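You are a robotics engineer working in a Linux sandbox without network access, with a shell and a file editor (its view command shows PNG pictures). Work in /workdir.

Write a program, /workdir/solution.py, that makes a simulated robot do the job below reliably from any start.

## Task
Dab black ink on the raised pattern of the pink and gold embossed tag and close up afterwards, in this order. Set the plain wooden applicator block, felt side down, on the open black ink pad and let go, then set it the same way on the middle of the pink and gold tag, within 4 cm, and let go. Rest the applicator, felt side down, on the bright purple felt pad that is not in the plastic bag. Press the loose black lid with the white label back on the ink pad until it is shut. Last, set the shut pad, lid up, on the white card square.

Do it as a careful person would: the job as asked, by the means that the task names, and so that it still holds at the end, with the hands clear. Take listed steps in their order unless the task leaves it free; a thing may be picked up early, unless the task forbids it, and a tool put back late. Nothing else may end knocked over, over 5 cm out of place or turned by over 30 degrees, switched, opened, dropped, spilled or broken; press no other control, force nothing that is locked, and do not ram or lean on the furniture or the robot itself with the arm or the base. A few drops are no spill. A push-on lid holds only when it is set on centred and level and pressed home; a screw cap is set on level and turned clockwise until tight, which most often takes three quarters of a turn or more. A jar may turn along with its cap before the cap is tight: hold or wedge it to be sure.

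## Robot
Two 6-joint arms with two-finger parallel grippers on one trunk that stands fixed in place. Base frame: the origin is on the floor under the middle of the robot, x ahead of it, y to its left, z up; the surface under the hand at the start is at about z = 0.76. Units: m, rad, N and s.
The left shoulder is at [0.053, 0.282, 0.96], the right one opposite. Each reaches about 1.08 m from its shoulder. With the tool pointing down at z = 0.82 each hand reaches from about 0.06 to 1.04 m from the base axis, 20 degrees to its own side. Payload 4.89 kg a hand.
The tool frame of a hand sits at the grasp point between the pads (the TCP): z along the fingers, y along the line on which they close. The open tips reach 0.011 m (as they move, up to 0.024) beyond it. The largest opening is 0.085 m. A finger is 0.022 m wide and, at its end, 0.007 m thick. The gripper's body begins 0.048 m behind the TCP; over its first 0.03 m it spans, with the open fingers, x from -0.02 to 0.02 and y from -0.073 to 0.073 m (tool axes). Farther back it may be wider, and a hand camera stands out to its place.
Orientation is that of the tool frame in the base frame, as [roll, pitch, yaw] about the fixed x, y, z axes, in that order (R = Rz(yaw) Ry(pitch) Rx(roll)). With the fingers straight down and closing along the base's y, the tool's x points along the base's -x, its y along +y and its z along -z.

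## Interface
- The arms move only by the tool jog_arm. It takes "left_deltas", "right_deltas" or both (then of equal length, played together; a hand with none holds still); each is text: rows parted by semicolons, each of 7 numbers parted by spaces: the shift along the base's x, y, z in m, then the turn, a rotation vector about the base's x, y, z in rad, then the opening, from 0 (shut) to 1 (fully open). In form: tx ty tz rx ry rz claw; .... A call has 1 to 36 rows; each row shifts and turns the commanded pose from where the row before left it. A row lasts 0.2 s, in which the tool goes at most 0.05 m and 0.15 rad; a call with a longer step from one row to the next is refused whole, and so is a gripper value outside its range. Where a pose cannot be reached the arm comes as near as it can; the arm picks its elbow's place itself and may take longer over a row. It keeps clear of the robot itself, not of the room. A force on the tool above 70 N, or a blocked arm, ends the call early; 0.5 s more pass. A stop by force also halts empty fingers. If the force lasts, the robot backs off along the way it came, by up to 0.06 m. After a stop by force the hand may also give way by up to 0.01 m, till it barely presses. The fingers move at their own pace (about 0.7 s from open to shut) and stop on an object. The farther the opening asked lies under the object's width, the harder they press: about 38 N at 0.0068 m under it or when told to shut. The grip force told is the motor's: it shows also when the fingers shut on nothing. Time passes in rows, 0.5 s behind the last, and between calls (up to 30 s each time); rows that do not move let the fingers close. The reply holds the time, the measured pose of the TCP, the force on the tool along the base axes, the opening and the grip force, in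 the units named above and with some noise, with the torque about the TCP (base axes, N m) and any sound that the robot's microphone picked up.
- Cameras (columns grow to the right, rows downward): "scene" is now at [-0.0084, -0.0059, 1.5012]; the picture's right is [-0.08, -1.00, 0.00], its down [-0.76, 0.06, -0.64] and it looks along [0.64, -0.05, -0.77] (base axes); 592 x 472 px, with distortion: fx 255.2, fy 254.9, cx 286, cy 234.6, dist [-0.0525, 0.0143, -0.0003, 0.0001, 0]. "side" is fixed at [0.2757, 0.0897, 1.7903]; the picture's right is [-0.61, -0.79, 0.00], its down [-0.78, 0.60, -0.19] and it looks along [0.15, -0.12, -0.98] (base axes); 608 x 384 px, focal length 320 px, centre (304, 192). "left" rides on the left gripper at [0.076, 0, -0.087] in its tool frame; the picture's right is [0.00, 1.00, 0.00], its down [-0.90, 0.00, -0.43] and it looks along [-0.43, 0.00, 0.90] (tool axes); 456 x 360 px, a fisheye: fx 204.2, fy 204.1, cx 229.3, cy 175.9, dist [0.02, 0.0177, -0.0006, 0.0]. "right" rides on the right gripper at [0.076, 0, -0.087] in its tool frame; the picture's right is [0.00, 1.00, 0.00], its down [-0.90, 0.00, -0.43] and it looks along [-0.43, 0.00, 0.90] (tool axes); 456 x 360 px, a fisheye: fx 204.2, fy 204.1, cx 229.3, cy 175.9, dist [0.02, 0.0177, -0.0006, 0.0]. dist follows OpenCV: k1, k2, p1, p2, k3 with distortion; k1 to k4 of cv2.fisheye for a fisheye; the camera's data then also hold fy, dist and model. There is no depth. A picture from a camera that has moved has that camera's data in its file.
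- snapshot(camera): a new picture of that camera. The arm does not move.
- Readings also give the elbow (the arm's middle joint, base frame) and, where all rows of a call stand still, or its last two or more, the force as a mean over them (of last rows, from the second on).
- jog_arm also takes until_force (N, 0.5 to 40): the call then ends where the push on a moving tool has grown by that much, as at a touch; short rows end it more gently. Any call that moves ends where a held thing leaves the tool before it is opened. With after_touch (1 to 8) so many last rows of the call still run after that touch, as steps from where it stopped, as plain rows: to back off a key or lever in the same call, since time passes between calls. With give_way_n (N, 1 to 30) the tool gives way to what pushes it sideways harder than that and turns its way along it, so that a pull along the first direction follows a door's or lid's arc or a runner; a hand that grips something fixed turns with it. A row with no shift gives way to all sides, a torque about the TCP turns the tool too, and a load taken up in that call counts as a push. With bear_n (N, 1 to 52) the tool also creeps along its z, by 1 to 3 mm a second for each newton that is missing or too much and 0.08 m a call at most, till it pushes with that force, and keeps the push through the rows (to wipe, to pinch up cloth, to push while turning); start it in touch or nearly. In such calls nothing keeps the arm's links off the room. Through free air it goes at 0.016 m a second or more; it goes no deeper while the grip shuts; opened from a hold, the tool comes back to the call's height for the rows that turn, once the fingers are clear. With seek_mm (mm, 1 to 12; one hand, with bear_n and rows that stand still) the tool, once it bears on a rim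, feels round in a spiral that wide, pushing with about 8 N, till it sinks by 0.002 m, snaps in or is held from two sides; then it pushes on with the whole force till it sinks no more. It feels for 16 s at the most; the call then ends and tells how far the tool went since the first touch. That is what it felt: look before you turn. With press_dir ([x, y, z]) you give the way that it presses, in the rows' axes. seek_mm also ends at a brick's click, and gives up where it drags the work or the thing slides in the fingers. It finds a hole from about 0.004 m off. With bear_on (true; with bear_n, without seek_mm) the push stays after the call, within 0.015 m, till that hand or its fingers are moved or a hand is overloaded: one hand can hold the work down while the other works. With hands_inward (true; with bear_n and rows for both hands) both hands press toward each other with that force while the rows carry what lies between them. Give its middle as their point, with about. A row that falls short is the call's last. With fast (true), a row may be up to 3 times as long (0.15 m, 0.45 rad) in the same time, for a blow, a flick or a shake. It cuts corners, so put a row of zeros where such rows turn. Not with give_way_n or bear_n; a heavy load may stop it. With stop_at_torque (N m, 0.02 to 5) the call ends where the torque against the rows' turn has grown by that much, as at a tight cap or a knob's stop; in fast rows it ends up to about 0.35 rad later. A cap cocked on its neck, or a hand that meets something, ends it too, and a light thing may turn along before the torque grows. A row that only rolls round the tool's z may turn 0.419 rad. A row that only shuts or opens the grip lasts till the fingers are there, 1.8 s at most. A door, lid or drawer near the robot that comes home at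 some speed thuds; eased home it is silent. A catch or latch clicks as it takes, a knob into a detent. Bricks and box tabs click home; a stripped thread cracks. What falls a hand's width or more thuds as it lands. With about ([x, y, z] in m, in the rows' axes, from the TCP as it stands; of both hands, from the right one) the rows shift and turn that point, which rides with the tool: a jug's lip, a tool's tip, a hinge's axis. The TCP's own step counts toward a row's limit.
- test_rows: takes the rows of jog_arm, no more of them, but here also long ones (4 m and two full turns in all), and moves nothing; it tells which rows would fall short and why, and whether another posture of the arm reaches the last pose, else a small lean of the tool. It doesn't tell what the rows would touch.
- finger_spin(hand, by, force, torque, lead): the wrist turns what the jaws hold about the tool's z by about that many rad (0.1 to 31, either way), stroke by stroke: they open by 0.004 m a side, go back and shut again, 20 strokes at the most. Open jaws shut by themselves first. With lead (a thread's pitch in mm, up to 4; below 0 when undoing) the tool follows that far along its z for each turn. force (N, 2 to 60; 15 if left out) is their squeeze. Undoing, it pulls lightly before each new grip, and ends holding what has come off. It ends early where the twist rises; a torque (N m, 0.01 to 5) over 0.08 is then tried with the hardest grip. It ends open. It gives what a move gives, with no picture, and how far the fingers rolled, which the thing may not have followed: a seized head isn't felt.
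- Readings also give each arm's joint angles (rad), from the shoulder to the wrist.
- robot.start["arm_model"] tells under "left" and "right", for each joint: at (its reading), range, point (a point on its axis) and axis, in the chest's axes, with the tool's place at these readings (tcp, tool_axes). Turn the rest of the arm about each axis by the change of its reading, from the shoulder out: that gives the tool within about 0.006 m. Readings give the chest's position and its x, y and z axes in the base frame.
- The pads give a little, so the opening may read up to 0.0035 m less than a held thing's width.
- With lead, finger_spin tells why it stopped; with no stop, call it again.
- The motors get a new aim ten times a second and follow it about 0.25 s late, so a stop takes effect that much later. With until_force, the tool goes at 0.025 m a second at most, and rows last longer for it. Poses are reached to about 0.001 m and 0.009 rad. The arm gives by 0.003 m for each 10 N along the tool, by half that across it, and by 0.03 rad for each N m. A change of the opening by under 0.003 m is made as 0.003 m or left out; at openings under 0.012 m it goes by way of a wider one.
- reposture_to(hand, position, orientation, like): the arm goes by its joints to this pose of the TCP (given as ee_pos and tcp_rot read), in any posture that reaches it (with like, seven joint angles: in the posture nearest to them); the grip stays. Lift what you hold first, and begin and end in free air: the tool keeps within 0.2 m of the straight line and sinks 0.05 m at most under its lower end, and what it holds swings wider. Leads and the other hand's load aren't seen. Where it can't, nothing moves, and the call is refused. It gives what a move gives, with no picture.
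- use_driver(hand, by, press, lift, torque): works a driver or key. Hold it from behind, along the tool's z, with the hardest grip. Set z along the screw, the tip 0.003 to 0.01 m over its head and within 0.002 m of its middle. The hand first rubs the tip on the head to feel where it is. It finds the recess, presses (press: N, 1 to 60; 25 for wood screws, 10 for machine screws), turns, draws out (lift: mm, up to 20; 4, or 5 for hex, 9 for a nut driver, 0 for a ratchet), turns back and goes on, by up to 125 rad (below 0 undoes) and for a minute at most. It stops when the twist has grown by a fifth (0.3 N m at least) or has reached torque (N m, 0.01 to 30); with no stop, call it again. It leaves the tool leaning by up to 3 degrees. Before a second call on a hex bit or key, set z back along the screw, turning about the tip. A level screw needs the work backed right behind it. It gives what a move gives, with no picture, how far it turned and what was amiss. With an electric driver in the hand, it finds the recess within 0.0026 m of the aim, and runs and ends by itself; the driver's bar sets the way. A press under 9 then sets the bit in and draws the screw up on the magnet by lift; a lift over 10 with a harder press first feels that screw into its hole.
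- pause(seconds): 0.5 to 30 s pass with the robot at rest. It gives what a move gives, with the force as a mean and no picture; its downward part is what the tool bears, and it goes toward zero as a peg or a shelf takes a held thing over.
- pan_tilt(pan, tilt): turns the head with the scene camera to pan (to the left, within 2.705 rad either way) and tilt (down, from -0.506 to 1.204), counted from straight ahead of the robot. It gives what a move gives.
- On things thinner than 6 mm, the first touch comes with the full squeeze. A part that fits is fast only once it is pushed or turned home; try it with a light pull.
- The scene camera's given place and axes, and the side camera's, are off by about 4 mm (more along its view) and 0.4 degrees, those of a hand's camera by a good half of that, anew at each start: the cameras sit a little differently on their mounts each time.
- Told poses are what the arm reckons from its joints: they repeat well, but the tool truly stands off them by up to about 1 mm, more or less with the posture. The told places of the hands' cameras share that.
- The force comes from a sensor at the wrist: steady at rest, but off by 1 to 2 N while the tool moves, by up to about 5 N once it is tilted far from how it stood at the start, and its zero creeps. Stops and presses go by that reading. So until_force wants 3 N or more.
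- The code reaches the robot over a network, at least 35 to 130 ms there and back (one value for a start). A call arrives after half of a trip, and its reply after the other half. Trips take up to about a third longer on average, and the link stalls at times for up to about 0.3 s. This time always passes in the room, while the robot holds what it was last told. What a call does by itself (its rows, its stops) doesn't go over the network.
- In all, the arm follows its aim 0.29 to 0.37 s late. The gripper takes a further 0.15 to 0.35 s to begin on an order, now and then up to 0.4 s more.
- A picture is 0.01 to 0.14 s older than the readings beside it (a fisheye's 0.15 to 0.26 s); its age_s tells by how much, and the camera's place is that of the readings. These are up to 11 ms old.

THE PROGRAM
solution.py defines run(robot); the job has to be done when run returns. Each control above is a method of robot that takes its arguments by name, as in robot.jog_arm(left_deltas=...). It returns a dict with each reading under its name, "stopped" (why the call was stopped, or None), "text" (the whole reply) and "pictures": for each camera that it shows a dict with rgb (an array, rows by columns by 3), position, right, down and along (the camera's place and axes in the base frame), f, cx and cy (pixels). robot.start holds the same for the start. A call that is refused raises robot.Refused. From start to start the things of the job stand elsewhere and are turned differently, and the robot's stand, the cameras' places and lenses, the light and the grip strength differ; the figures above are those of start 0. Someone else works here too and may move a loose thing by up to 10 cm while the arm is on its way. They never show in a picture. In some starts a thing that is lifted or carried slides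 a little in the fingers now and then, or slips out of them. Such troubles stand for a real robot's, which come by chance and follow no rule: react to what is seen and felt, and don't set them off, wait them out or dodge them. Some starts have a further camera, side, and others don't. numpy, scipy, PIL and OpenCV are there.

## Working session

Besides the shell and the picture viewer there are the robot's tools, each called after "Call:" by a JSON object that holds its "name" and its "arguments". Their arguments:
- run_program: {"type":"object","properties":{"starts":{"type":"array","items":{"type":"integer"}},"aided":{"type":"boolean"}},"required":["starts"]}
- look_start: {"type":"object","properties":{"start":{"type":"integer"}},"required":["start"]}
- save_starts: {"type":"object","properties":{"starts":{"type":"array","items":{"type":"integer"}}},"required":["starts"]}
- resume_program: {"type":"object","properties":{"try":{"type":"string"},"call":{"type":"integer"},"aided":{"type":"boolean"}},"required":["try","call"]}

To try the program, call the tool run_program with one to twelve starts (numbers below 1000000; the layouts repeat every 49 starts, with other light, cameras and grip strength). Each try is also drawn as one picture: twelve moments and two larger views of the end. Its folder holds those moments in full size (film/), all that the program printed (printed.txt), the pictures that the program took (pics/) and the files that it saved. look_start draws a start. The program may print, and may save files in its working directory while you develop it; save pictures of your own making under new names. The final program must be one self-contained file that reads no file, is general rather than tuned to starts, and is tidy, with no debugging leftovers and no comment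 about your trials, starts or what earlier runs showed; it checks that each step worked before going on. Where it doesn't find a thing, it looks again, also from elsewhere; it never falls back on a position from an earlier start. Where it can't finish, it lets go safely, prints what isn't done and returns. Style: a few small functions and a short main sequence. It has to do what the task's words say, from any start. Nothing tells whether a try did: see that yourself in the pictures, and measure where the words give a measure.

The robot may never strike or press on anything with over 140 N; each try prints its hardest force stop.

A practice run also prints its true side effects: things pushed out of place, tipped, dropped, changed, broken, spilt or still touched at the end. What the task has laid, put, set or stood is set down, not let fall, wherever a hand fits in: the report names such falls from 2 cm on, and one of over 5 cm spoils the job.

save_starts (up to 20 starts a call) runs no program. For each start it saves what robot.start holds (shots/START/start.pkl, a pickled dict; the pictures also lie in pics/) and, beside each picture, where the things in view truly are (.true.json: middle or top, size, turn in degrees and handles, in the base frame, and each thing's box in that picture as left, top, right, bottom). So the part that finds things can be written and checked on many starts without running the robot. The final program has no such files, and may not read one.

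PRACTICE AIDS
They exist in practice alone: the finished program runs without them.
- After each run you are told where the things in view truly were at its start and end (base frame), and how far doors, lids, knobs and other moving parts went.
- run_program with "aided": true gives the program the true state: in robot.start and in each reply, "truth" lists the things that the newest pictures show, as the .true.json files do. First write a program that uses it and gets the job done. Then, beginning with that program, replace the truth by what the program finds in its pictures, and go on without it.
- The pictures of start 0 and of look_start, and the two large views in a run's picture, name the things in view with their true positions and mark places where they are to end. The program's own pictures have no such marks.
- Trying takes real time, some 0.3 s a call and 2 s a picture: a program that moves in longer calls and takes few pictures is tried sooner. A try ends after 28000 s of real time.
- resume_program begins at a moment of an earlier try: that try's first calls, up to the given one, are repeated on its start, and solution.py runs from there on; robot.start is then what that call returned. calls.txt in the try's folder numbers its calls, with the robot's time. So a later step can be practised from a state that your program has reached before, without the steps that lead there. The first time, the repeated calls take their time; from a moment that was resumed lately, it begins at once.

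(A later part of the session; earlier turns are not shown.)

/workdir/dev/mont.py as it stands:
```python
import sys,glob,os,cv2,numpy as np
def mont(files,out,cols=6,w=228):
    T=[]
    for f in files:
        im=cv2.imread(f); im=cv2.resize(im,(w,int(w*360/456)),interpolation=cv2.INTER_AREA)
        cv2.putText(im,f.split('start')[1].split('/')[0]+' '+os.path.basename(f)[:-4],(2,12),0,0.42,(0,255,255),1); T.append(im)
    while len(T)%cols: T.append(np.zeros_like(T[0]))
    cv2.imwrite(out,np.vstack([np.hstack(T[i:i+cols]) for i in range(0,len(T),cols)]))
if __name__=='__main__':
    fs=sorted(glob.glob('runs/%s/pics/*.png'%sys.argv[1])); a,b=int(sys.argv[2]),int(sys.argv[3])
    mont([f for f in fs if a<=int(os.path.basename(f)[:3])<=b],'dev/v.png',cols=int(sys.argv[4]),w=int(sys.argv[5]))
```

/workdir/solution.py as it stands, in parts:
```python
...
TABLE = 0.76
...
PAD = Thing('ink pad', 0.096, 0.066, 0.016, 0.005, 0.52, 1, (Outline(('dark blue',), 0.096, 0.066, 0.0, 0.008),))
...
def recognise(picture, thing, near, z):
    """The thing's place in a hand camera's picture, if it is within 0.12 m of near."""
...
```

```bash
cd /workdir && sed -n 1,400p solution.py
```

```text
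"""Ink the embossed tag with the applicator, put the applicator by, shut the ink pad and set it on the card."""
from collections import namedtuple
from functools import lru_cache
from itertools import product

import cv2
import numpy as np
from scipy.ndimage import map_coordinates
from scipy.optimize import minimize
from scipy.spatial.transform import Rotation

TABLE = 0.76
WORK_AREA = (0.25, -0.45), (1.1, 0.52)
TRAVEL_Z = TABLE + 0.12   # an empty hand passes over the things on the table at this height
CARRY = 0.035             # a carried thing is kept this low, so that a slip does no harm
OVERSHOOT = 0.025         # so far past a target the hand camera sees it behind the carried thing
OPEN = 0.085

# A thing's place is [x, y, z of its foot, yaw of its long side]. A hand's pose is [x, y, z, yaw, tilt].
# A thing is known by its outlines: boxes that stand out by one of their tints, compared at gap inside and outside.
# The plainer it is, the more any lettering or pattern on its top counts against the likeness.
Thing = namedtuple('Thing', 'name length width height gap least_likeness plainness outlines')
Outline = namedtuple('Outline', 'tints length width bottom top offset', defaults=(0.0, 0.0, 0.0))


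def lidded(name, height):
    label = Outline(('white',), 0.066, 0.0525, height, height, offset=0.0082)
    frame = Outline(('blue', 'dark'), 0.096, 0.066, height - 0.012, height)
    return Thing(name, 0.096, 0.066, height, 0.004, 0.62, 0, (label, frame))


APPLICATOR = Thing('applicator', 0.056, 0.036, 0.0235, 0.005, 0.45, 2.5,
                   (Outline(('yellow', 'smooth'), 0.056, 0.036, 0.016, 0.0235),))
PAD = Thing('ink pad', 0.096, 0.066, 0.016, 0.005, 0.52, 1, (Outline(('dark blue',), 0.096, 0.066, 0.0, 0.008),))
LID = lidded('lid', 0.012)
SHUT_PAD = lidded('shut ink pad', 0.021)
FALLEN_LID = Thing('fallen lid', 0.112, 0.066, 0.02, 0.004, 0.55, 0, (Outline(('white',), 0.066, 0.0525, 0.02, 0.02),))
TAG = Thing('tag', 0.158, 0.079, 0.001, 0.011, 0.35, 0,
            (Outline(('bright',), 0.158, 0.079), Outline(('speckled',), 0.158, 0.079)))
FELT = Thing('purple felt', 0.04, 0.029, 0.002, 0.004, 0.75, 0, (Outline(('purple',), 0.04, 0.029, 0.0, 0.001),))
CARD = Thing('card', 0.1, 0.1, 0.002, 0.008, 0.62, 1, (Outline(('bright',), 0.1, 0.1, 0.0, 0.002),))
SHEET = Thing('craft sheet', 0.28, 0.22, 0.0, 0.02, 0.6, 0, (Outline(('bright',), 0.28, 0.22),))


class Trouble(Exception):
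    """Something did not go as planned; the step can be tried again."""


def require(condition, complaint):
    if not condition:
        raise Trouble(complaint)


# ---------------------------------------------------------------- geometry

def wrap(angle, period=2 * np.pi):
    return (angle + period / 2) % period - period / 2


def turned(xy, angle):
    return np.asarray(xy) @ [[np.cos(angle), np.sin(angle)], [-np.sin(angle), np.cos(angle)]]


def distance(a, b):
    return np.hypot(a[0] - b[0], a[1] - b[1])


def direction(a, b):
    return (b[:2] - a[:2]) / distance(a, b)


def covers(thing, place, xy, margin=0.0):
    """Whether xy lies within the thing's outline, widened by margin."""
    local = np.abs(turned(xy - place[:2], -place[3]))
    return np.all(local < np.array([thing.length, thing.width]) / 2 + margin, axis=-1)


def footprint(thing, place, margin=0.0):
    """A grid of points over the thing's outline, widened by margin."""
    half = np.array([thing.length, thing.width]) / 2 + margin
    return place[:2] + turned(list(product(*np.linspace(-half, half, 5).T)), place[3])


def at_level(xy, z):
    return np.insert(xy, 2, z, axis=-1)


def tool_axes(yaw, tilt):
    """Fingers down and closing level, leaning by tilt so that they point out along yaw."""
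    return Rotation.from_euler('yz', [-tilt, yaw]).as_matrix() @ np.diag([-1.0, 1.0, -1.0])


def overhang(opening):
    """How far the fingertips reach beyond the TCP."""
    return 0.011 + 0.055 * (np.sqrt(1 - ((opening / 2 - 0.005) / 0.057) ** 2) - 0.753)


def tip_pose(xy, z, yaw, tilt, opening):
    """The hand's pose that has the fingertips over xy, their lowest edge at z."""
    contact = np.r_[xy, z + 0.011 * np.sin(tilt) + 0.008 * np.cos(tilt)]
    return np.r_[contact - tool_axes(yaw, tilt)[:, 2] * (overhang(opening) - 0.008), yaw, tilt]


def shifted(pose, ahead=0.0, up=0.0):
    return pose + np.r_[turned([ahead, 0], pose[3]), up, 0, 0]


def taken_along(what, before, after):
    """Where a place or pose ends up when it rides with something that goes from before to after."""
    rise, turn = after[2:4] - before[2:4]
    return np.r_[after[:2] + turned(what[:2] - before[:2], turn), what[2] + rise, what[3] + turn, what[4:]]


# ---------------------------------------------------------------- seeing

def tints(rgb):
    """Colour measures, each scaled so that a clear edge of its things is a step of 1 or more."""
    rgb = rgb.astype(np.float32)
    red, green, blue = np.moveaxis(np.log(rgb + 10), -1, 0)
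    reddish, yellowish = np.moveaxis(-np.diff(np.log(rgb + 25)), -1, 0).copy()
    grey = rgb.mean(axis=2)
    bright = np.log(grey + 10)
    white = grey / np.percentile(grey, 99) / 0.3
    bluish = (blue - (red + green) / 2) / 0.1
    speckled = cv2.medianBlur(cv2.blur(np.abs(reddish - cv2.medianBlur(reddish, 5)), (3, 3)), 5) / 0.025
    return {'bright': bright / 0.5,
            'white': white,
            'dark': -white,
            'blue': bluish,
            'dark blue': bluish - 8 * np.maximum(bright - np.median(bright[grey > 8]) - 0.7, 0),
            'teal': (np.median(reddish) - reddish) / 0.2,
            'yellow': yellowish / 0.12,
            'orange': np.maximum(reddish + yellowish - np.median(reddish + yellowish) - 0.25, 0) / 0.25,
            'purple': (np.minimum(red, blue) - green) / 0.4,
            'speckled': speckled,
            'smooth': -speckled}


class View:
    """A picture with its camera, less the parts that are to be left out."""

    def __init__(self, picture):
        self.picture = picture
        self.position = np.array(picture['position'])
        self.axes = np.array([picture['right'], picture['down'], picture['along']])
        self.tints = tints(picture['rgb'])
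        self.hidden = np.zeros(picture['rgb'].shape[:2], np.uint8)
        self.blurred = {}

    def project(self, points):
        x, y, z = np.moveaxis((points - self.position) @ self.axes.T, -1, 0)
        camera, k = self.picture, self.picture['dist']
        if camera['model'] == 'fisheye':
            radius = np.hypot(x, y) + 1e-9
            angle = np.arctan2(radius, z)
            scale = angle * np.polyval([k[3], k[2], k[1], k[0], 1], angle ** 2) / radius
        else:
            z = np.maximum(z, 0.01)
            scale = np.polyval([k[4], k[1], k[0], 1], (x * x + y * y) / z ** 2) / z
        return np.stack([camera['f'] * scale * x + camera['cx'], camera['fy'] * scale * y + camera['cy']], -1)

    def pixel(self, place):
        """The size of a pixel at this place."""
        return np.linalg.norm(place[:3] - self.position) / self.picture['f']

    def without_hand(self):
        """Leave out the fingers, and the black around a hand camera's circle."""
        down, right = (np.indices(self.hidden.shape).T - [self.picture['cy'], self.picture['cx']]).T / self.picture['f']
        self.hidden[(down > 0.08) | (np.hypot(down, right) > 1.06)] = 1
        return self

    def without_press(self):
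        """Leave out the teal embossing press: it is too tall for a hand to look at anything on it."""
        teal = (cv2.GaussianBlur(self.tints['teal'], (0, 0), 1) > 1).astype(np.float32)
        self.hidden[cv2.GaussianBlur(teal, (0, 0), 8) > 0.25] = 1
        return self

    def without(self, thing, place):
        """Leave out what lies behind the thing."""
        points = np.vstack([at_level(footprint(thing, place, 0.004), place[2] + up) for up in (0, thing.height)])
        cv2.fillConvexPoly(self.hidden, cv2.convexHull(self.project(points).astype(np.int32)), 1)
        return self

    def sample(self, tint, blur, points):
        """The tint at these points, blurred by so many pixels; NaN where they can't be seen."""
        if (tint, blur) not in self.blurred:
            self.blurred[tint, blur] = np.where(self.hidden, np.nan, cv2.GaussianBlur(self.tints[tint], (0, 0), blur))
        pixels = np.moveaxis(self.project(points), -1, 0)[::-1]
        return map_coordinates(self.blurred[tint, blur], pixels, order=1, cval=np.nan)

    def steps(self, thing, places, gap, count):
        """How much more tint there is at gap inside the thing's outlines than outside: by place, side and point."""
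        blur = round(max(0.7, 0.4 * gap / self.pixel(places.mean(axis=0))), 1)
        x, y, z, yaw = places.T[:, :, None, None]
        outward = np.exp(1j * yaw) * 1j ** np.arange(4)[:, None]
        found = []
        for outline in thing.outlines:
            half = np.array([outline.length, outline.width] * 2)[:, None] / 2
            along = (np.roll(half, 1) - gap) * np.linspace(-0.9, 0.9, count)
            edge = x + 1j * y + outline.offset * np.exp(1j * yaw) + outward * (half + 1j * along)
            faces_camera = ((complex(*self.position[:2]) - edge) / outward).real > 0
            height = z + np.where(faces_camera, outline.bottom, outline.top)
            outside, inside = (np.stack([xy.real, xy.imag, height], -1)
                               for xy in (edge + gap * outward, edge - gap * outward))
            found.append(np.max([self.sample(tint, blur, inside) - self.sample(tint, blur, outside)
                                 for tint in outline.tints], axis=0))
        return np.concatenate(found, axis=1)

    def likeness(self, thing, places, gap, count=5):
        """Up to 1: how well the thing's sides in view show at these places. Also the share of them that is in view."""
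        steps = np.tanh(self.steps(thing, places, gap, count))
        seen = np.isfinite(steps).sum(axis=2)
        mean = np.nansum(steps, axis=(1, 2)) / np.maximum(seen.sum(axis=1), 1)
        sides = np.sort(np.where(seen > count / 4, np.nansum(steps, axis=2) / np.maximum(seen, 1), 1))
        weakest = sides[:, :2 * len(thing.outlines) - 1].mean(axis=1)
        return (mean + weakest) / 2, seen.mean(axis=1) / count

    def mottling(self, thing, place):
        """How much lettering or pattern the thing's top shows. Grain along its length doesn't count."""
        grid = np.meshgrid(np.linspace(-0.37, 0.37, 29) * thing.length, np.linspace(-0.3, 0.3, 12) * thing.width)
        top = self.sample('bright', 0.7, place[:3] + at_level(turned(np.dstack(grid), place[3]), thing.height))
        ripple = top[:, 3:-3] - (top[:, :-6] + top[:, 6:]) / 2
        return np.sqrt(np.nansum(ripple ** 2) / max(np.isfinite(ripple).sum(), 1))

    def fit(self, thing, place, gap, free=(0, 1, 3)):
        """The place near this one at which the thing's outlines are sharpest. Only its free coordinates change."""
        units = np.diag([gap, gap, 2 * gap, 2 * gap / thing.length])[list(free)]
        seen = np.isfinite(self.steps(thing, place[None], 1.5 * gap, 24))

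        def dullness(change):
            return -np.nansum(np.tanh(self.steps(thing, (place + change @ units)[None], gap, 24)[seen] / 4))

        simplex = np.vstack([np.zeros(len(units)), 0.7 * np.eye(len(units))])
        options = dict(initial_simplex=simplex, xatol=0.02, fatol=1)
        return place + minimize(dullness, simplex[0], method='Nelder-Mead', options=options).x @ units

    def refine(self, thing, place, free=(0, 1, 3)):
        for gap in np.geomspace(thing.gap, max(thing.gap / 5, 1.5 * self.pixel(place)), 3):
            place = self.fit(thing, place, gap, free)
        return place

    def search(self, thing, low, high, z, gap):
        """The three likeliest places of the thing between the corners low and high, best first, with their likeness."""
        xy = np.array(list(product(*(np.arange(a, b, gap) for a, b in zip(low, high)))))
        tint = np.nan_to_num(self.sample(thing.outlines[0].tints[0], 2.0, at_level(xy, z + thing.height)), nan=-99)
        xy = xy[np.argsort(-tint)[:int(0.4 * len(xy))]]
        yaws = np.arange(0, np.pi * (2 if thing.outlines[0].offset else 1), 2 * gap / thing.length)
        places = np.c_[np.repeat(xy, len(yaws), axis=0), np.full(len(xy) * len(yaws), z), np.tile(yaws, len(xy))]
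        scores = np.hstack([np.prod(self.likeness(thing, part, gap), axis=0) for part in np.array_split(places, 8)])
        found = []
        for _ in range(3):
            best = places[np.argmax(scores)]
            scores[distance(places.T, best) < thing.width] = -1
            place = self.fit(thing, best, gap)
            found.append((np.prod(self.likeness(thing, place[None], gap, 12)), place))
        return sorted(found, key=lambda entry: -entry[0])


def by_tint(thing, tint):
    return thing._replace(outlines=[outline._replace(tints=[tint]) for outline in thing.outlines])


def candidates(picture, thing):
    """Where the head camera's picture suggests that the thing is, the likeliest place first."""
    view = View(picture).without_press()
    if thing is not APPLICATOR:
        return [place for _, place in view.search(thing, *WORK_AREA, TABLE, thing.width / 7)]
    # From afar the applicator is told from the other wooden things by its depth of colour.
    return sorted((place for _, place in view.search(by_tint(thing, 'orange'), *WORK_AREA, TABLE, thing.gap)),
                  key=lambda place: -view.sample('orange', 1.0, place[:3] + [[0, 0, 0.02]])[0])


def recognise(picture, thing, near, z):
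    """The thing's place in a hand camera's picture, if it is within 0.12 m of near."""
    view = View(picture).without_hand()
    for likeness, place in view.search(thing, near - 0.12, near + 0.12, z, thing.gap):
        if likeness - thing.plainness * view.mottling(thing, place) > thing.least_likeness:
            return view.refine(thing, place)
    return None


def confirm(picture, thing, place, behind, least_share=0.15):
    """The thing's exact place, if what shows of it behind another thing has stayed where it was."""
    view = View(picture).without_hand().without(*behind)
    found = view.refine(thing, place, free=(0, 1))
    shape = by_tint(thing, 'blue') if thing is PAD else thing   # from so close, its rim may glare
    likeness, share_seen = view.likeness(shape, found[None], thing.gap, 12)
    stayed = likeness > 0.2 and share_seen >= least_share and distance(found, place) < 0.005 + 2 * thing.gap
    return found if stayed else None


def lid_in_fingers(picture, expected):
    """The exact place of the carried lid, which may have slid a little."""
    return View(picture).refine(LID, expected, free=(0, 1, 2, 3))


# ---------------------------------------------------------------- arms

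class Arm:
    """One hand, with its commanded pose and its latest readings."""

    def __init__(self, robot, name):
        self.robot, self.name = robot, name
        self.side = 1 if name == 'left' else -1
        self.model = robot.start['arm_model'][name]
        self.chest = np.array(robot.start['chest position'])
        self.base = self.chest + self.model['point'][0]
        self.reply = robot.start
        self.heard_snap = False
        self.opening = OPEN
        self.pose = self.measured()
        self.rest = np.array([0.36, 0.52 * self.side, 1.0, 0, 0])

    def measured(self):
        axes = Rotation.from_euler('xyz', self.reply[self.name + '_tcp_rot']).as_matrix()
        return np.r_[self.reply[self.name + '_ee_pos'], np.arctan2(-axes[0, 1], axes[1, 1]), np.arcsin(-axes[2, 0])]

    def holds(self, width):
        return abs(self.reply[self.name + '_gripper_width'] - width) < 0.004

    def bearing(self, place):
        return np.arctan2(place[1] - self.base[1], place[0] - self.base[0])

    def facing(self, place, yaw):
        """This yaw or its opposite, whichever twists the wrist less at this place."""
        return self.bearing(place) + wrap(yaw - self.bearing(place), np.pi)

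    def forward(self, joints):
        """The TCP, the tool's axes and the Jacobian at these joint angles."""
        turn, shift, axes, points = np.eye(3), self.chest, [], []
        for axis, point, angle in zip(self.model['axis'], self.model['point'], joints - self.model['at']):
            axes.append(turn @ axis)
            points.append(turn @ point + shift)
            joint = cv2.Rodrigues(np.multiply(axis, angle))[0]
            shift, turn = shift + turn @ (point - joint @ point), turn @ joint
        tcp = turn @ self.model['tcp'] + shift
        jacobian = np.c_[np.cross(axes, tcp - points), 0.3 * np.array(axes)].T
        return tcp, turn @ np.transpose(self.model['tool_axes']), jacobian

    def reaches(self, pose):
        """Whether the arm gets there with its elbow and wrist away from their ends."""
        joints, wanted = np.array(self.model['at']), tool_axes(*pose[3:])
        for _ in range(25):
            tcp, axes, jacobian = self.forward(joints)
            error = np.r_[pose[:3] - tcp, 0.3 * cv2.Rodrigues(wanted @ axes.T)[0].ravel()]
            if np.linalg.norm(error) < 5e-4:
                return 0.25 < joints[3] < 2.8 and abs(joints[5] - np.pi / 2) < 1.1 and abs(joints[6]) < 2.3
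            change = jacobian.T @ np.linalg.solve(jacobian @ jacobian.T + 1e-4 * np.eye(6), error)
            joints = np.clip(joints + change * min(1, 0.5 / np.abs(change).max()), *np.transpose(self.model['range']))
        return False

    def jog(self, rows, **options):
        text = ';'.join(' '.join('%.4f' % v for v in [*row, self.opening / OPEN]) for row in rows)
        self.reply = self.robot.jog_arm(**{self.name + '_deltas': text}, **options)
        self.heard_snap |= 'snap' in self.reply['text']

    def move(self, *goals, step=0.04, **options):
        """Go straight through the goals. Trouble if the arm is stopped or falls short."""
        path = [self.pose]
        for goal in goals:
            way = goal - path[-1]
            count = int(max(np.linalg.norm(way[:3]) / step, np.linalg.norm(way[3:]) / 0.14)) + 1
            path += list(np.linspace(path[-1], goal, count + 1)[1:])
        path = np.round(path, 4)   # as the robot rounds its rows
        for first in range(0, len(path) - 1, 36):
            part = path[first:first + 37]
            self.jog([np.r_[b[:3] - a[:3], cv2.Rodrigues(tool_axes(*b[3:]) @ tool_axes(*a[3:]).T)[0].ravel()]
                      for a, b in zip(part, part[1:])], **options)
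            self.pose = part[-1]
            if self.reply['stopped'] or np.linalg.norm(self.measured()[:3] - self.pose[:3]) > 0.008:
                self.pose = self.measured()
                raise Trouble(self.reply['stopped'] or 'the %s hand fell short' % self.name)

    def at_height(self, z):
        return np.r_[self.pose[:2], z, self.pose[3:]]

    def travel(self, goal):
        """Move the empty hand to goal over the things on the table; to and from its rest, by the table's near side."""
        path = [self.at_height(max(self.pose[2], TRAVEL_Z)), np.r_[goal[:2], max(goal[2], TRAVEL_Z), goal[3:]], goal]
        if min(distance(self.pose, self.rest), distance(goal, self.rest)) < 0.01:
            path.insert(1, np.array([0.48, 0.22 * self.side, 0.96, 0, 0]))
        self.move(*path)

    def lower(self, z, force=4, step=0.003):
        """Go down towards z. True if the hand was stopped on the way."""
        start = self.pose
        try:
            self.move(self.at_height(z), step=step, until_force=force)
        except Trouble:
            self.pose = np.r_[start[:2], self.pose[2], start[3:]]
            return True
        return False

    def grip(self, opening):
        self.opening = min(opening, OPEN)
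        self.jog([np.zeros(6)])

    def close_on(self, take, width):
        """Come down around a thing of this width and grip it. True if it is held."""
        self.opening = width + 0.014
```

```bash
cd /workdir && sed -n 400,780p solution.py
```

```text
        self.opening = width + 0.014
        self.travel(shifted(take, up=0.03))
        if self.lower(take[2], force=5, step=0.005):
            if self.pose[2] - take[2] > 0.01:
                return False
            self.move(shifted(self.pose, up=0.003))
        self.grip(width - 0.008)
        return self.holds(width)

    def park(self):
        """Stand aside, clear of the work and of the scene camera's view."""
        if distance(self.pose, self.rest) > 0.01:
            self.travel(self.rest)

    def picture(self):
        return self.robot.snapshot(camera=self.name)['pictures'][self.name]


# ---------------------------------------------------------------- keeping track of the table

SWEEP = np.array([*product((0.4, 0.52), (-0.3, -0.1, 0.1, 0.3)), *product([0.64], (-0.18, 0.0, 0.18)),
                  *product((0.76, 0.88, 1.0), (0.0, 0.18))])


class Bench:
    """The robot at the table, and the places where it last saw the things."""

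    def __init__(self, robot):
        self.robot = robot
        self.arms = self.left, self.right = Arm(robot, 'left'), Arm(robot, 'right')
        self.places = {}    # of the things that are taken to be still where they were seen
        self.last_seen = {}
        self.overview = self.close_up = self.sheet = None
        self.grasp = None   # while a thing is in the fingers
        self.first_grasp = {}
        self.failures = 0   # of the present step

    def other(self, arm):
        return self.right if arm is self.left else self.left

    def arm_for(self, near):
        """The far side is for the left arm: the right one would pass the press's lever."""
        return self.left if near[0] > 0.75 or near[1] > 0 else self.right

    def aside(self):
        """0 at first, then -1 and 1 by turns: after a failure things are looked at and tried from elsewhere."""
        return (-1) ** self.failures if self.failures else 0

    def survey(self):
        """Take in the whole table with the head camera."""
        self.robot.pan_tilt(pan=0.12 * self.aside(), tilt=0.85)
        self.overview = self.robot.snapshot(camera='scene')['pictures']['scene']
        self.sheet = candidates(self.overview, SHEET)[0]

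    def floor(self, thing, xy):
        """The height of what the thing would stand on at xy."""
        return TABLE + max([other.height for other, place in self.places.items()
                            if other.height < thing.height and covers(other, place, xy)], default=0)

    def look(self, thing, near, arm=None, yaw=None):
        """Look for the thing from close above near, and note its place. False if it is not there."""
        arm = arm or self.arm_for(near)
        self.places.pop(thing, None)
        self.other(arm).park()
        for _ in range(3):
            pose = viewpoint(arm, near, yaw, 0.03 * self.aside())
            if pose is None:
                break
            arm.opening = OPEN
            arm.travel(pose)
            self.close_up = arm.picture()
            place = recognise(self.close_up, thing, near[:2], self.floor(thing, near[:2]))
            if place is None:
                break
            if distance(place, near) < 0.025 and place[2] == self.floor(thing, place[:2]):
                self.places[thing] = self.last_seen[thing] = place
                break
            near = place
        return thing in self.places

    def find(self, thing):
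        """The thing's place. Unless it is known, the likely spots are looked at, and then the whole table."""
        if thing not in self.places:
            spots = candidates(self.overview, thing) + list(SWEEP)
            require(any(self.look(thing, near) for near in spots), 'the %s is not to be seen' % thing.name)
        return self.places[thing]

    def pad_is_open(self):
        """Whether the bare ink pad shows where it stood, or where the head camera suggests."""
        return any(self.look(PAD, near) for near in [self.last_seen[PAD]] + candidates(self.overview, PAD)[:1])

    def carry(self, pose):
        """Take the held thing low over the table, till the hand is above this pose."""
        arm, height = self.grasp.arm, self.grasp.take[2] - self.grasp.start[2] + TABLE + CARRY
        arm.move(arm.at_height(height), np.r_[pose[:2], height, pose[3:]], step=0.025)

    def let_go(self):
        """Put back whatever is still held, and take the hands away."""
        if self.grasp:
            if self.grasp.arm.holds(self.grasp.width):
                self.carry(self.grasp.take)
                self.grasp.arm.lower(self.grasp.take[2] - 0.01)
            self.release()
        for arm in sorted(self.arms, key=lambda arm: arm.opening):
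            arm.park()

    def release(self):
        arm = self.grasp.arm
        arm.grip(self.grasp.width + 0.014)
        self.grasp = None
        arm.move(shifted(arm.pose, up=0.04))

    def take_again(self, grasp, pose):
        """Grip a thing where it was just released, so that it can be put back."""
        self.grasp = grasp
        grasp.arm.close_on(pose, grasp.width)


def viewpoint(arm, near, yaw, aside):
    """The most upright pose in reach from which the hand camera sees the spot near, clear of the fingers."""
    for tilt in np.arange(0, 0.75, 0.12):
        for heading in [yaw] * (yaw is not None) + [arm.bearing(near)]:
            pose = np.r_[near[:2] + turned([0.02 - 0.12 * np.tan(tilt), aside], heading), TRAVEL_Z, heading, tilt]
            if arm.reaches(pose):
                return pose
    return None


# ---------------------------------------------------------------- planning

# The thing is gripped at its place start by the hand at take; with the hand at leave it lies on the target at turn.
Grasp = namedtuple('Grasp', 'arm width start take leave turn slide')
Slide = namedtuple('Slide', 'pin path')


def plan_slide(bench, arm, place):
    """Where the other hand holds the craft sheet down, and the way along which this one draws the felt off it."""
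    sheet, inner = bench.sheet, np.array([SHEET.length, SHEET.width]) / 2 - 0.025
    wanted = turned(place[:2] + [0.02, -0.085 * arm.side] - sheet[:2], -sheet[3])
    spot = sheet[:2] + turned(np.clip(wanted, -inner, inner), sheet[3])
    if (place[1] - spot[1]) * arm.side < 0.075:
        return None
    way = direction(spot, place)
    for skim in np.linspace(0, 0.08, 17):   # it stays low unless it has left the sheet or would meet the ink pad
        outline = footprint(APPLICATOR, place) + skim * way
        if not covers(SHEET, sheet, outline, 0.005).any() or covers(PAD, bench.last_seen[PAD], outline, 0.008).any():
            break
    stages = (0, 0.008), (skim, 0.008), (skim + 0.005, 0.028), (skim + 0.04, CARRY)
    path = np.array([np.r_[far * way, up, 0, 0] for far, up in stages])
    return Slide(tip_pose(spot, TABLE, 1.13 * arm.side, 0.6, 0), path)


def grasps(bench, thing, target, arm):
    """The ways for this arm to take the thing and to leave it on the target, each with a cost."""
    start, goal = bench.find(thing), bench.find(target)
    small = thing is APPLICATOR
    clearance = 0.008 if small else thing.height - 0.009   # the ink pad is taken by its lid
    on_sheet = small and start[2] == TABLE and covers(SHEET, bench.sheet, start[:2], 0.045)
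    slide = plan_slide(bench, arm, start) if on_sheet else None
    turns = np.arange(0, 2 * np.pi, np.pi / (6 if small else 1 if thing is LID else 2))
    for quarter, tilt in product(range(0, 4, 1 if small else 2), np.arange(0, 0.9, 0.09)):
        width = thing.length if quarter % 2 else thing.width
        off = wrap(start[3] + quarter * np.pi / 2 - arm.bearing(start))
        take = tip_pose(start[:2], start[2] + clearance, arm.bearing(start) + off, tilt, width)
        cost = (6 * tilt + 0.4 * (quarter % 2) + (1.5 if on_sheet else 0.3) * off ** 2 + 2 * distance(arm.base, start)
                + 100 * (on_sheet and not slide))
        for turn in turns:
            off = wrap(goal[3] + turn + quarter * np.pi / 2 - arm.bearing(goal))
            leave = tip_pose(goal[:2], goal[2] + target.height + clearance, arm.bearing(goal) + off, tilt, width)
            askew = abs(wrap(turn, np.pi)) if target in (PAD, FELT) else 0
            yield (cost + 1.5 * askew + 0.3 * off ** 2 + 2 * distance(arm.base, goal),
                   Grasp(arm, width, start, take, leave, turn, slide))


def plan(bench, thing, target, arms):
    """The cheapest grasp whose poses are all in reach."""
    reaches = lru_cache(None)(lambda arm, *pose: arm.reaches(np.array(pose)))
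    options = [option for arm in arms for option in grasps(bench, thing, target, arm)]
    for _, grasp in sorted(options, key=lambda option: option[0]):
        poses = [grasp.take, shifted(grasp.take, up=TRAVEL_Z - grasp.take[2]), shifted(grasp.leave, OVERSHOOT, CARRY)]
        if grasp.slide:
            poses.append(grasp.take + grasp.slide.path[-1])
        if all(reaches(grasp.arm, *pose) for pose in poses):
            return grasp
    raise Trouble('no grasp of the %s is in reach' % thing.name)


# ---------------------------------------------------------------- the steps

def square_up_pad(bench, arm, yaw):
    """Grip the ink pad once where it stands, so that it lies just as its lid will lie in the same fingers."""
    require(bench.look(PAD, bench.find(PAD), arm, yaw), 'the ink pad is gone')
    held = arm.close_on(shifted(plan(bench, LID, PAD, [arm]).leave, up=-PAD.height), PAD.width)
    arm.grip(PAD.width + 0.014)
    require(held, 'the grip missed the ink pad')


def pick(bench, thing, target):
    """Take a fresh look at the thing and grip it."""
    grasp = plan(bench, thing, target, bench.arms)
    arm = grasp.arm
    if thing is LID:
        square_up_pad(bench, arm, grasp.leave[3])
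    require(bench.look(thing, bench.find(thing), arm, grasp.take[3]), 'the %s is gone' % thing.name)
    grasp = plan(bench, thing, target, [arm])
    del bench.places[thing]
    held = arm.close_on(grasp.take, grasp.width)
    bench.grasp = grasp._replace(take=arm.pose)
    bench.first_grasp.setdefault(thing, bench.grasp)
    require(held, 'the grip missed the %s' % thing.name)


def draw_off_sheet(bench):
    """The felt clings to the craft sheet: hold the sheet down and draw the felt off it slowly."""
    arm, helper = bench.grasp.arm, bench.other(bench.grasp.arm)
    pin, path = bench.grasp.slide.pin, bench.grasp.take + bench.grasp.slide.path
    arm.move(path[0], step=0.002)
    helper.opening = 0
    helper.travel(shifted(pin, up=0.025))
    helper.lower(pin[2] - 0.01, step=0.002)
    helper.move(shifted(helper.pose, up=-0.003), step=0.002)
    arm.move(*path[1:], step=0.001)
    helper.park()


def set_down(bench, thing, target):
    """Carry the thing over, line it up with the target in one picture of both, and lower it till it touches."""
    arm, width, start, take, leave, turn, _ = bench.grasp
    bench.carry(shifted(leave, OVERSHOOT))
    require(arm.holds(width), 'the %s slipped' % thing.name)
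    picture, carried = arm.picture(), taken_along(start, take, arm.pose)
    if thing is LID:
        carried = lid_in_fingers(picture, carried)
    last_seen = bench.places.pop(target)
    goal = confirm(picture, target, last_seen, (thing, carried))
    require(goal is not None or (bench.failures and thing is not LID), 'the %s has moved' % target.name)
    if goal is None or target is TAG:   # in the hand's shadow the tag's edges are too faint to aim by
        goal = last_seen
    bench.places[target] = goal
    yaw = carried[3] + wrap(goal[3] + turn - carried[3], np.pi)
    aim = taken_along(arm.pose, carried, np.r_[goal[:2], carried[2], yaw])
    if thing is LID:   # the fingers have squared up both parts: the picture counts only lengthwise
        ahead = turned(aim[:2] - leave[:2], -leave[3])[0] + 0.0012 * bench.aside()
        aim = shifted(leave, ahead, aim[2] - leave[2])
    arm.move(aim, step=0.02)
    if not arm.lower(leave[2] + 0.001, force=3.5, step=0.002) and target is not FELT:   # the felt is not pressed
        arm.lower(leave[2] - 0.014, force=3.5, step=0.001)


def leave_on(bench, thing, target):
    """Let go, and see that the thing stands on the target. If that has gone from under it, take the thing again."""
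    grasp, goal = bench.grasp, bench.places[target]
    arm, pose = grasp.arm, grasp.arm.pose
    bench.release()
    stands = bench.look(thing, goal, arm, pose[3]) and distance(bench.places[thing], goal) < 0.012
    require(stands, 'the %s is not on the %s' % (thing.name, target.name))
    seen = recognise(bench.close_up, target, goal[:2], TABLE)
    if seen is None:
        seen = confirm(bench.close_up, target, goal, (thing, bench.places[thing]), least_share=0)
    in_doubt = seen is None and bench.failures < 2
    if in_doubt or (seen is not None and distance(seen, goal) > 0.02):
        del bench.places[thing], bench.places[target]
        bench.take_again(grasp, pose)
        raise Trouble('the %s has moved' % target.name)


def dab(bench, target):
    """Set the applicator on the target and let go."""
    pick(bench, APPLICATOR, target)
    if bench.grasp.slide:
        draw_off_sheet(bench)
    set_down(bench, APPLICATOR, target)
    low = bench.grasp.arm.pose[2] < bench.grasp.leave[2] - 0.0015
    leave_on(bench, APPLICATOR, target)
    if low and target is PAD:
        print('The applicator sits low on the ink pad: its felt may have come off.')


def shut_pad(bench):
    """Set the lid on the ink pad and press on its middle with the fingertips. Unless it snaps in, take it again."""
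    pick(bench, LID, PAD)
    grasp, arm = bench.grasp, bench.grasp.arm
    arm.heard_snap = False
    set_down(bench, LID, PAD)
    pose, pad = arm.pose, bench.places.pop(PAD)
    bench.release()
    lies = bench.look(SHUT_PAD, pad, arm, pose[3]) and distance(bench.places[SHUT_PAD], pad) < 0.012
    require(lies, 'the lid is not on the ink pad')
    top = tip_pose(bench.places[SHUT_PAD][:2], TABLE + SHUT_PAD.height, *pose[3:], 0)
    arm.opening = 0
    arm.travel(shifted(top, up=0.012))
    arm.lower(top[2] - 0.022, force=22, step=0.001)
    arm.move(shifted(top, up=0.03), step=0.01)
    if not arm.heard_snap:
        bench.take_again(grasp, pose)
        raise Trouble('the lid did not snap in')


def push_off(arm, lid, pad):
    """Push the lid outward with the fingertips, which skim the ink pad."""
    line = np.linspace(pad[:2] - 0.1 * direction(pad, lid), pad[:2] + 0.2 * direction(pad, lid), 150)
    yaw = arm.facing(lid, np.arctan2(*direction(pad, lid) * [1, -1]))
    start, end = (tip_pose(xy, TABLE + PAD.height + 0.0015, yaw, 0, 0)
                  for xy in (line[covers(FALLEN_LID, lid, line, 0.018)][0], line[covers(PAD, pad, line, 0.03)][-1]))
    arm.opening = 0
    arm.travel(shifted(start, up=0.03))
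    if not arm.lower(start[2]):
        arm.move(end, step=0.03)


def free_lid(bench):
    """If the lid has fallen on or against the ink pad, take it back by its outer end, or else push it off."""
    for _ in range(3):
        arm, pad = bench.first_grasp[LID].arm, bench.last_seen[PAD]
        if not any(bench.look(FALLEN_LID, pad[:2] + turned([far, 0], arm.bearing(pad)), arm) for far in (0, 0.08)):
            return
        lid = bench.places.pop(FALLEN_LID)
        if distance(lid, pad) < 0.012 or not covers(PAD, pad, footprint(FALLEN_LID, lid), 0.015).any():
            return
        end = max(lid[:2] + turned([[0.025, 0], [-0.025, 0]], lid[3]), key=lambda xy: distance(xy, pad))
        held = arm.close_on(tip_pose(end, TABLE + 0.003, arm.facing(lid, lid[3]), 0, LID.width), LID.width)
        bench.grasp = bench.first_grasp[LID]
        bench.let_go()
        if not held:
            push_off(arm, lid, pad)
        bench.look(PAD, pad, arm)


def put_pad_on_card(bench):
    """Lifting the pad by its lid also proves that it is shut."""
    pick(bench, SHUT_PAD, CARD)
    grasp = bench.grasp
    set_down(bench, SHUT_PAD, CARD)
    whole = grasp.arm.pose[2] > grasp.leave[2] - 0.005
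    leave_on(bench, SHUT_PAD, CARD)
    require(whole and not bench.look(PAD, grasp.start, grasp.arm), 'the lid came without the pad')


STEPS = [('set the applicator on the ink pad', lambda bench: dab(bench, PAD)),
         ('set the applicator on the tag', lambda bench: dab(bench, TAG)),
         ('rest the applicator on the purple felt', lambda bench: dab(bench, FELT)),
         ('shut the ink pad', shut_pad),
         ('set the ink pad on the card', put_pad_on_card)]
SHUTTING = 3


def take_stock(bench, step):
    """Put back what is held and look at the table anew. The step that is due now."""
    bench.let_go()
    if step >= SHUTTING:
        bench.places.clear()
    if step == SHUTTING and LID in bench.first_grasp:
        free_lid(bench)
        bench.let_go()
    bench.survey()
    if step < SHUTTING:
        return step
    return SHUTTING if bench.pad_is_open() else SHUTTING + 1


def run(robot):
    bench, step = Bench(robot), 0
    for attempt in range(20):
        try:
            if bench.failures or not attempt:
                step = take_stock(bench, step)
            STEPS[step][1](bench)
            step, bench.failures = step + 1, 0
        except (Trouble, robot.Refused) as trouble:
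            print('Could not %s: %s' % (STEPS[step][0], trouble))
            bench.failures += 1
        if step == len(STEPS) or bench.failures == 6:
            break
    try:
        bench.let_go()
    except (Trouble, robot.Refused) as trouble:
        print('Could not put the hands away: %s' % trouble)
    for what, _ in STEPS[step:]:
        print('Not done: %s.' % what)
```

```bash
cd /workdir && for s in 289 291 293 297; do echo == $s; ls runs/062_start$s/pics/*.png | xargs -n1 basename | tr '\n' ' '; echo; grep -n pan_tilt runs/062_start$s/calls.txt; done; ls runs/062_start289/film; ls runs | tail -15
```

```text
== 289
000_left.png 000_right.png 000_scene.png 000_side.png 005_scene.png 008_left.png 012_right.png 015_right.png 036_right.png 045_right.png 049_left.png 052_left.png 058_left.png 066_left.png 069_left.png 071_left.png 077_left.png 085_left.png 087_left.png 091_right.png 099_scene.png 101_right.png 103_right.png 107_left.png 111_right.png 118_right.png 123_right.png 131_right.png 137_right.png 139_right.png 145_right.png 153_right.png 155_right.png 
3:3 9.1 s pan_tilt
74:74 196.0 s pan_tilt
== 291
000_left.png 000_right.png 000_scene.png 000_side.png 005_scene.png 008_left.png 012_right.png 016_left.png 037_left.png 046_left.png 049_left.png 051_left.png 058_left.png 066_left.png 069_left.png 071_left.png 077_left.png 085_left.png 089_right.png 091_right.png 099_scene.png 101_right.png 103_right.png 106_right.png 108_right.png 115_right.png 121_right.png 129_right.png 135_right.png 137_right.png 143_right.png 150_right.png 153_right.png 
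3:3 8.5 s pan_tilt
75:75 182.8 s pan_tilt
== 293
000_left.png 000_right.png 000_scene.png 000_side.png 005_scene.png 008_left.png 012_right.png 016_left.png 036_left.png 044_left.png 046_left.png 049_left.png 055_left.png 063_left.png 066_left.png 068_left.png 074_left.png 082_left.png 086_right.png 088_right.png 095_right.png 101_right.png 109_right.png 115_right.png 117_right.png 128_scene.png 130_right.png 134_left.png 137_right.png 140_right.png 142_right.png 147_right.png 155_right.png 157_right.png 
3:3 8.8 s pan_tilt
101:101 242.4 s pan_tilt
== 297
000_left.png 000_right.png 000_scene.png 000_side.png 005_scene.png 008_left.png 012_right.png 016_left.png 035_left.png 043_left.png 046_left.png 048_left.png 055_left.png 062_left.png 065_left.png 067_left.png 078_scene.png 080_left.png 082_left.png 089_left.png 096_left.png 098_left.png 102_right.png 109_right.png 115_right.png 123_right.png 129_right.png 131_right.png 137_right.png 145_right.png 147_right.png 
3:3 9.4 s pan_tilt
58:58 150.5 s pan_tilt
00_0s.png
01_15s.png
02_34s.png
03_65s.png
04_85s.png
05_103s.png
06_134s.png
07_159s.png
08_189s.png
09_224s.png
10_262s.png
11_305s.png
061_start283
061_start284
061_start285
062_start286
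062_start287
062_start288
062_start289
062_start290
062_start291
062_start292
062_start293
062_start294
062_start295
062_start296
062_start297
```

```bash
cd /workdir && python3 - <<'E'
import sys; sys.path.insert(0,'dev')
from mont import mont
R='runs/062_start%d/pics/%s.png'
fs=[R%(289,n) for n in ('005_scene','091_right','099_scene','101_right')]+[R%(291,n) for n in ('005_scene','091_right','099_scene','101_right')]
fs+=[R%(293,n) for n in ('117_right','128_scene','137_right','140_right')]+[R%(297,n) for n in ('067_left','078_scene','080_left','082_left')]
mont(fs,'dev/v2.png',cols=4,w=400)
E
```

```text
(no output)
```

View /workdir/dev/v2.png

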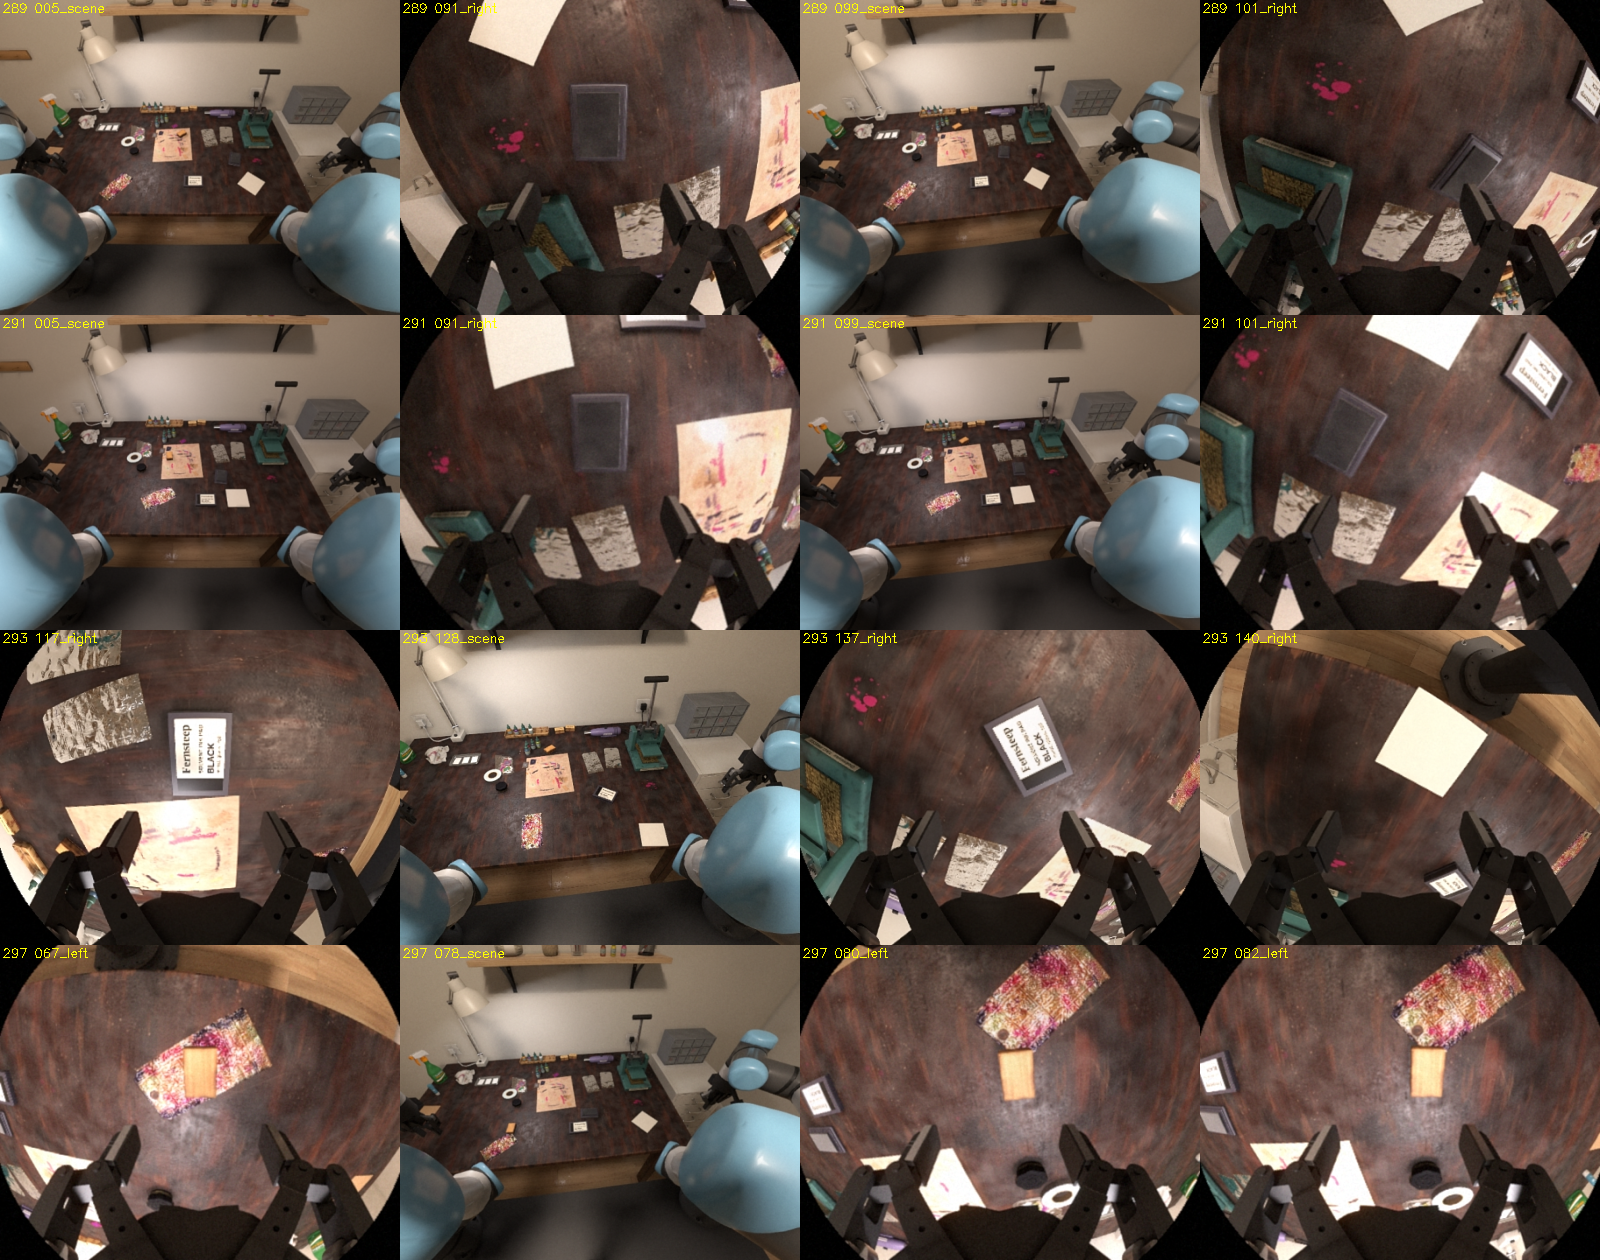

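```bash
cd /workdir && python3 - <<'E'
import sys,json; sys.path.insert(0,'dev')
from final_v3 import *
def load(f):
    p=json.load(open(f[:-4]+'.json')); p['rgb']=cv2.imread(f)[:,:,::-1].copy(); return p
R='runs/062_start%d/pics/%s.png'
for s,ns in ((289,('091_right','103_right','111_right')),(291,('091_right','101_right','103_right'))):
    for n in ns:
        p=load(R%(s,n)); pos=np.array(p['position']); a=np.array(p['along'])
        best=recognise(p,PAD,pos[:2],TABLE)
        print(s,n,None if best is None else np.round(best,3))
E
sed -n 66,76p runs/062_start289/calls.txt; cmp runs/062_start297/solution.py solution.py && echo "tried file == final file"
```

```text
289 091_right [ 0.618 -0.233  0.76   2.898]
289 103_right [ 0.663 -0.154  0.76   2.937]
289 111_right [ 0.662 -0.155  0.76   2.927]
291 091_right [ 0.612 -0.139  0.76   2.978]
291 101_right [ 0.652 -0.226  0.76   3.046]
291 103_right [ 0.651 -0.224  0.76   3.041]
66 179.7 s jog_arm
67 183.6 s jog_arm
68 183.8 s snapshot
69 185.7 s jog_arm
70 187.8 s jog_arm
71 189.3 s jog_arm
72 190.7 s jog_arm
73 194.8 s jog_arm
74 196.0 s pan_tilt
75 196.2 s snapshot
76 200.9 s jog_arm
tried file == final file
```

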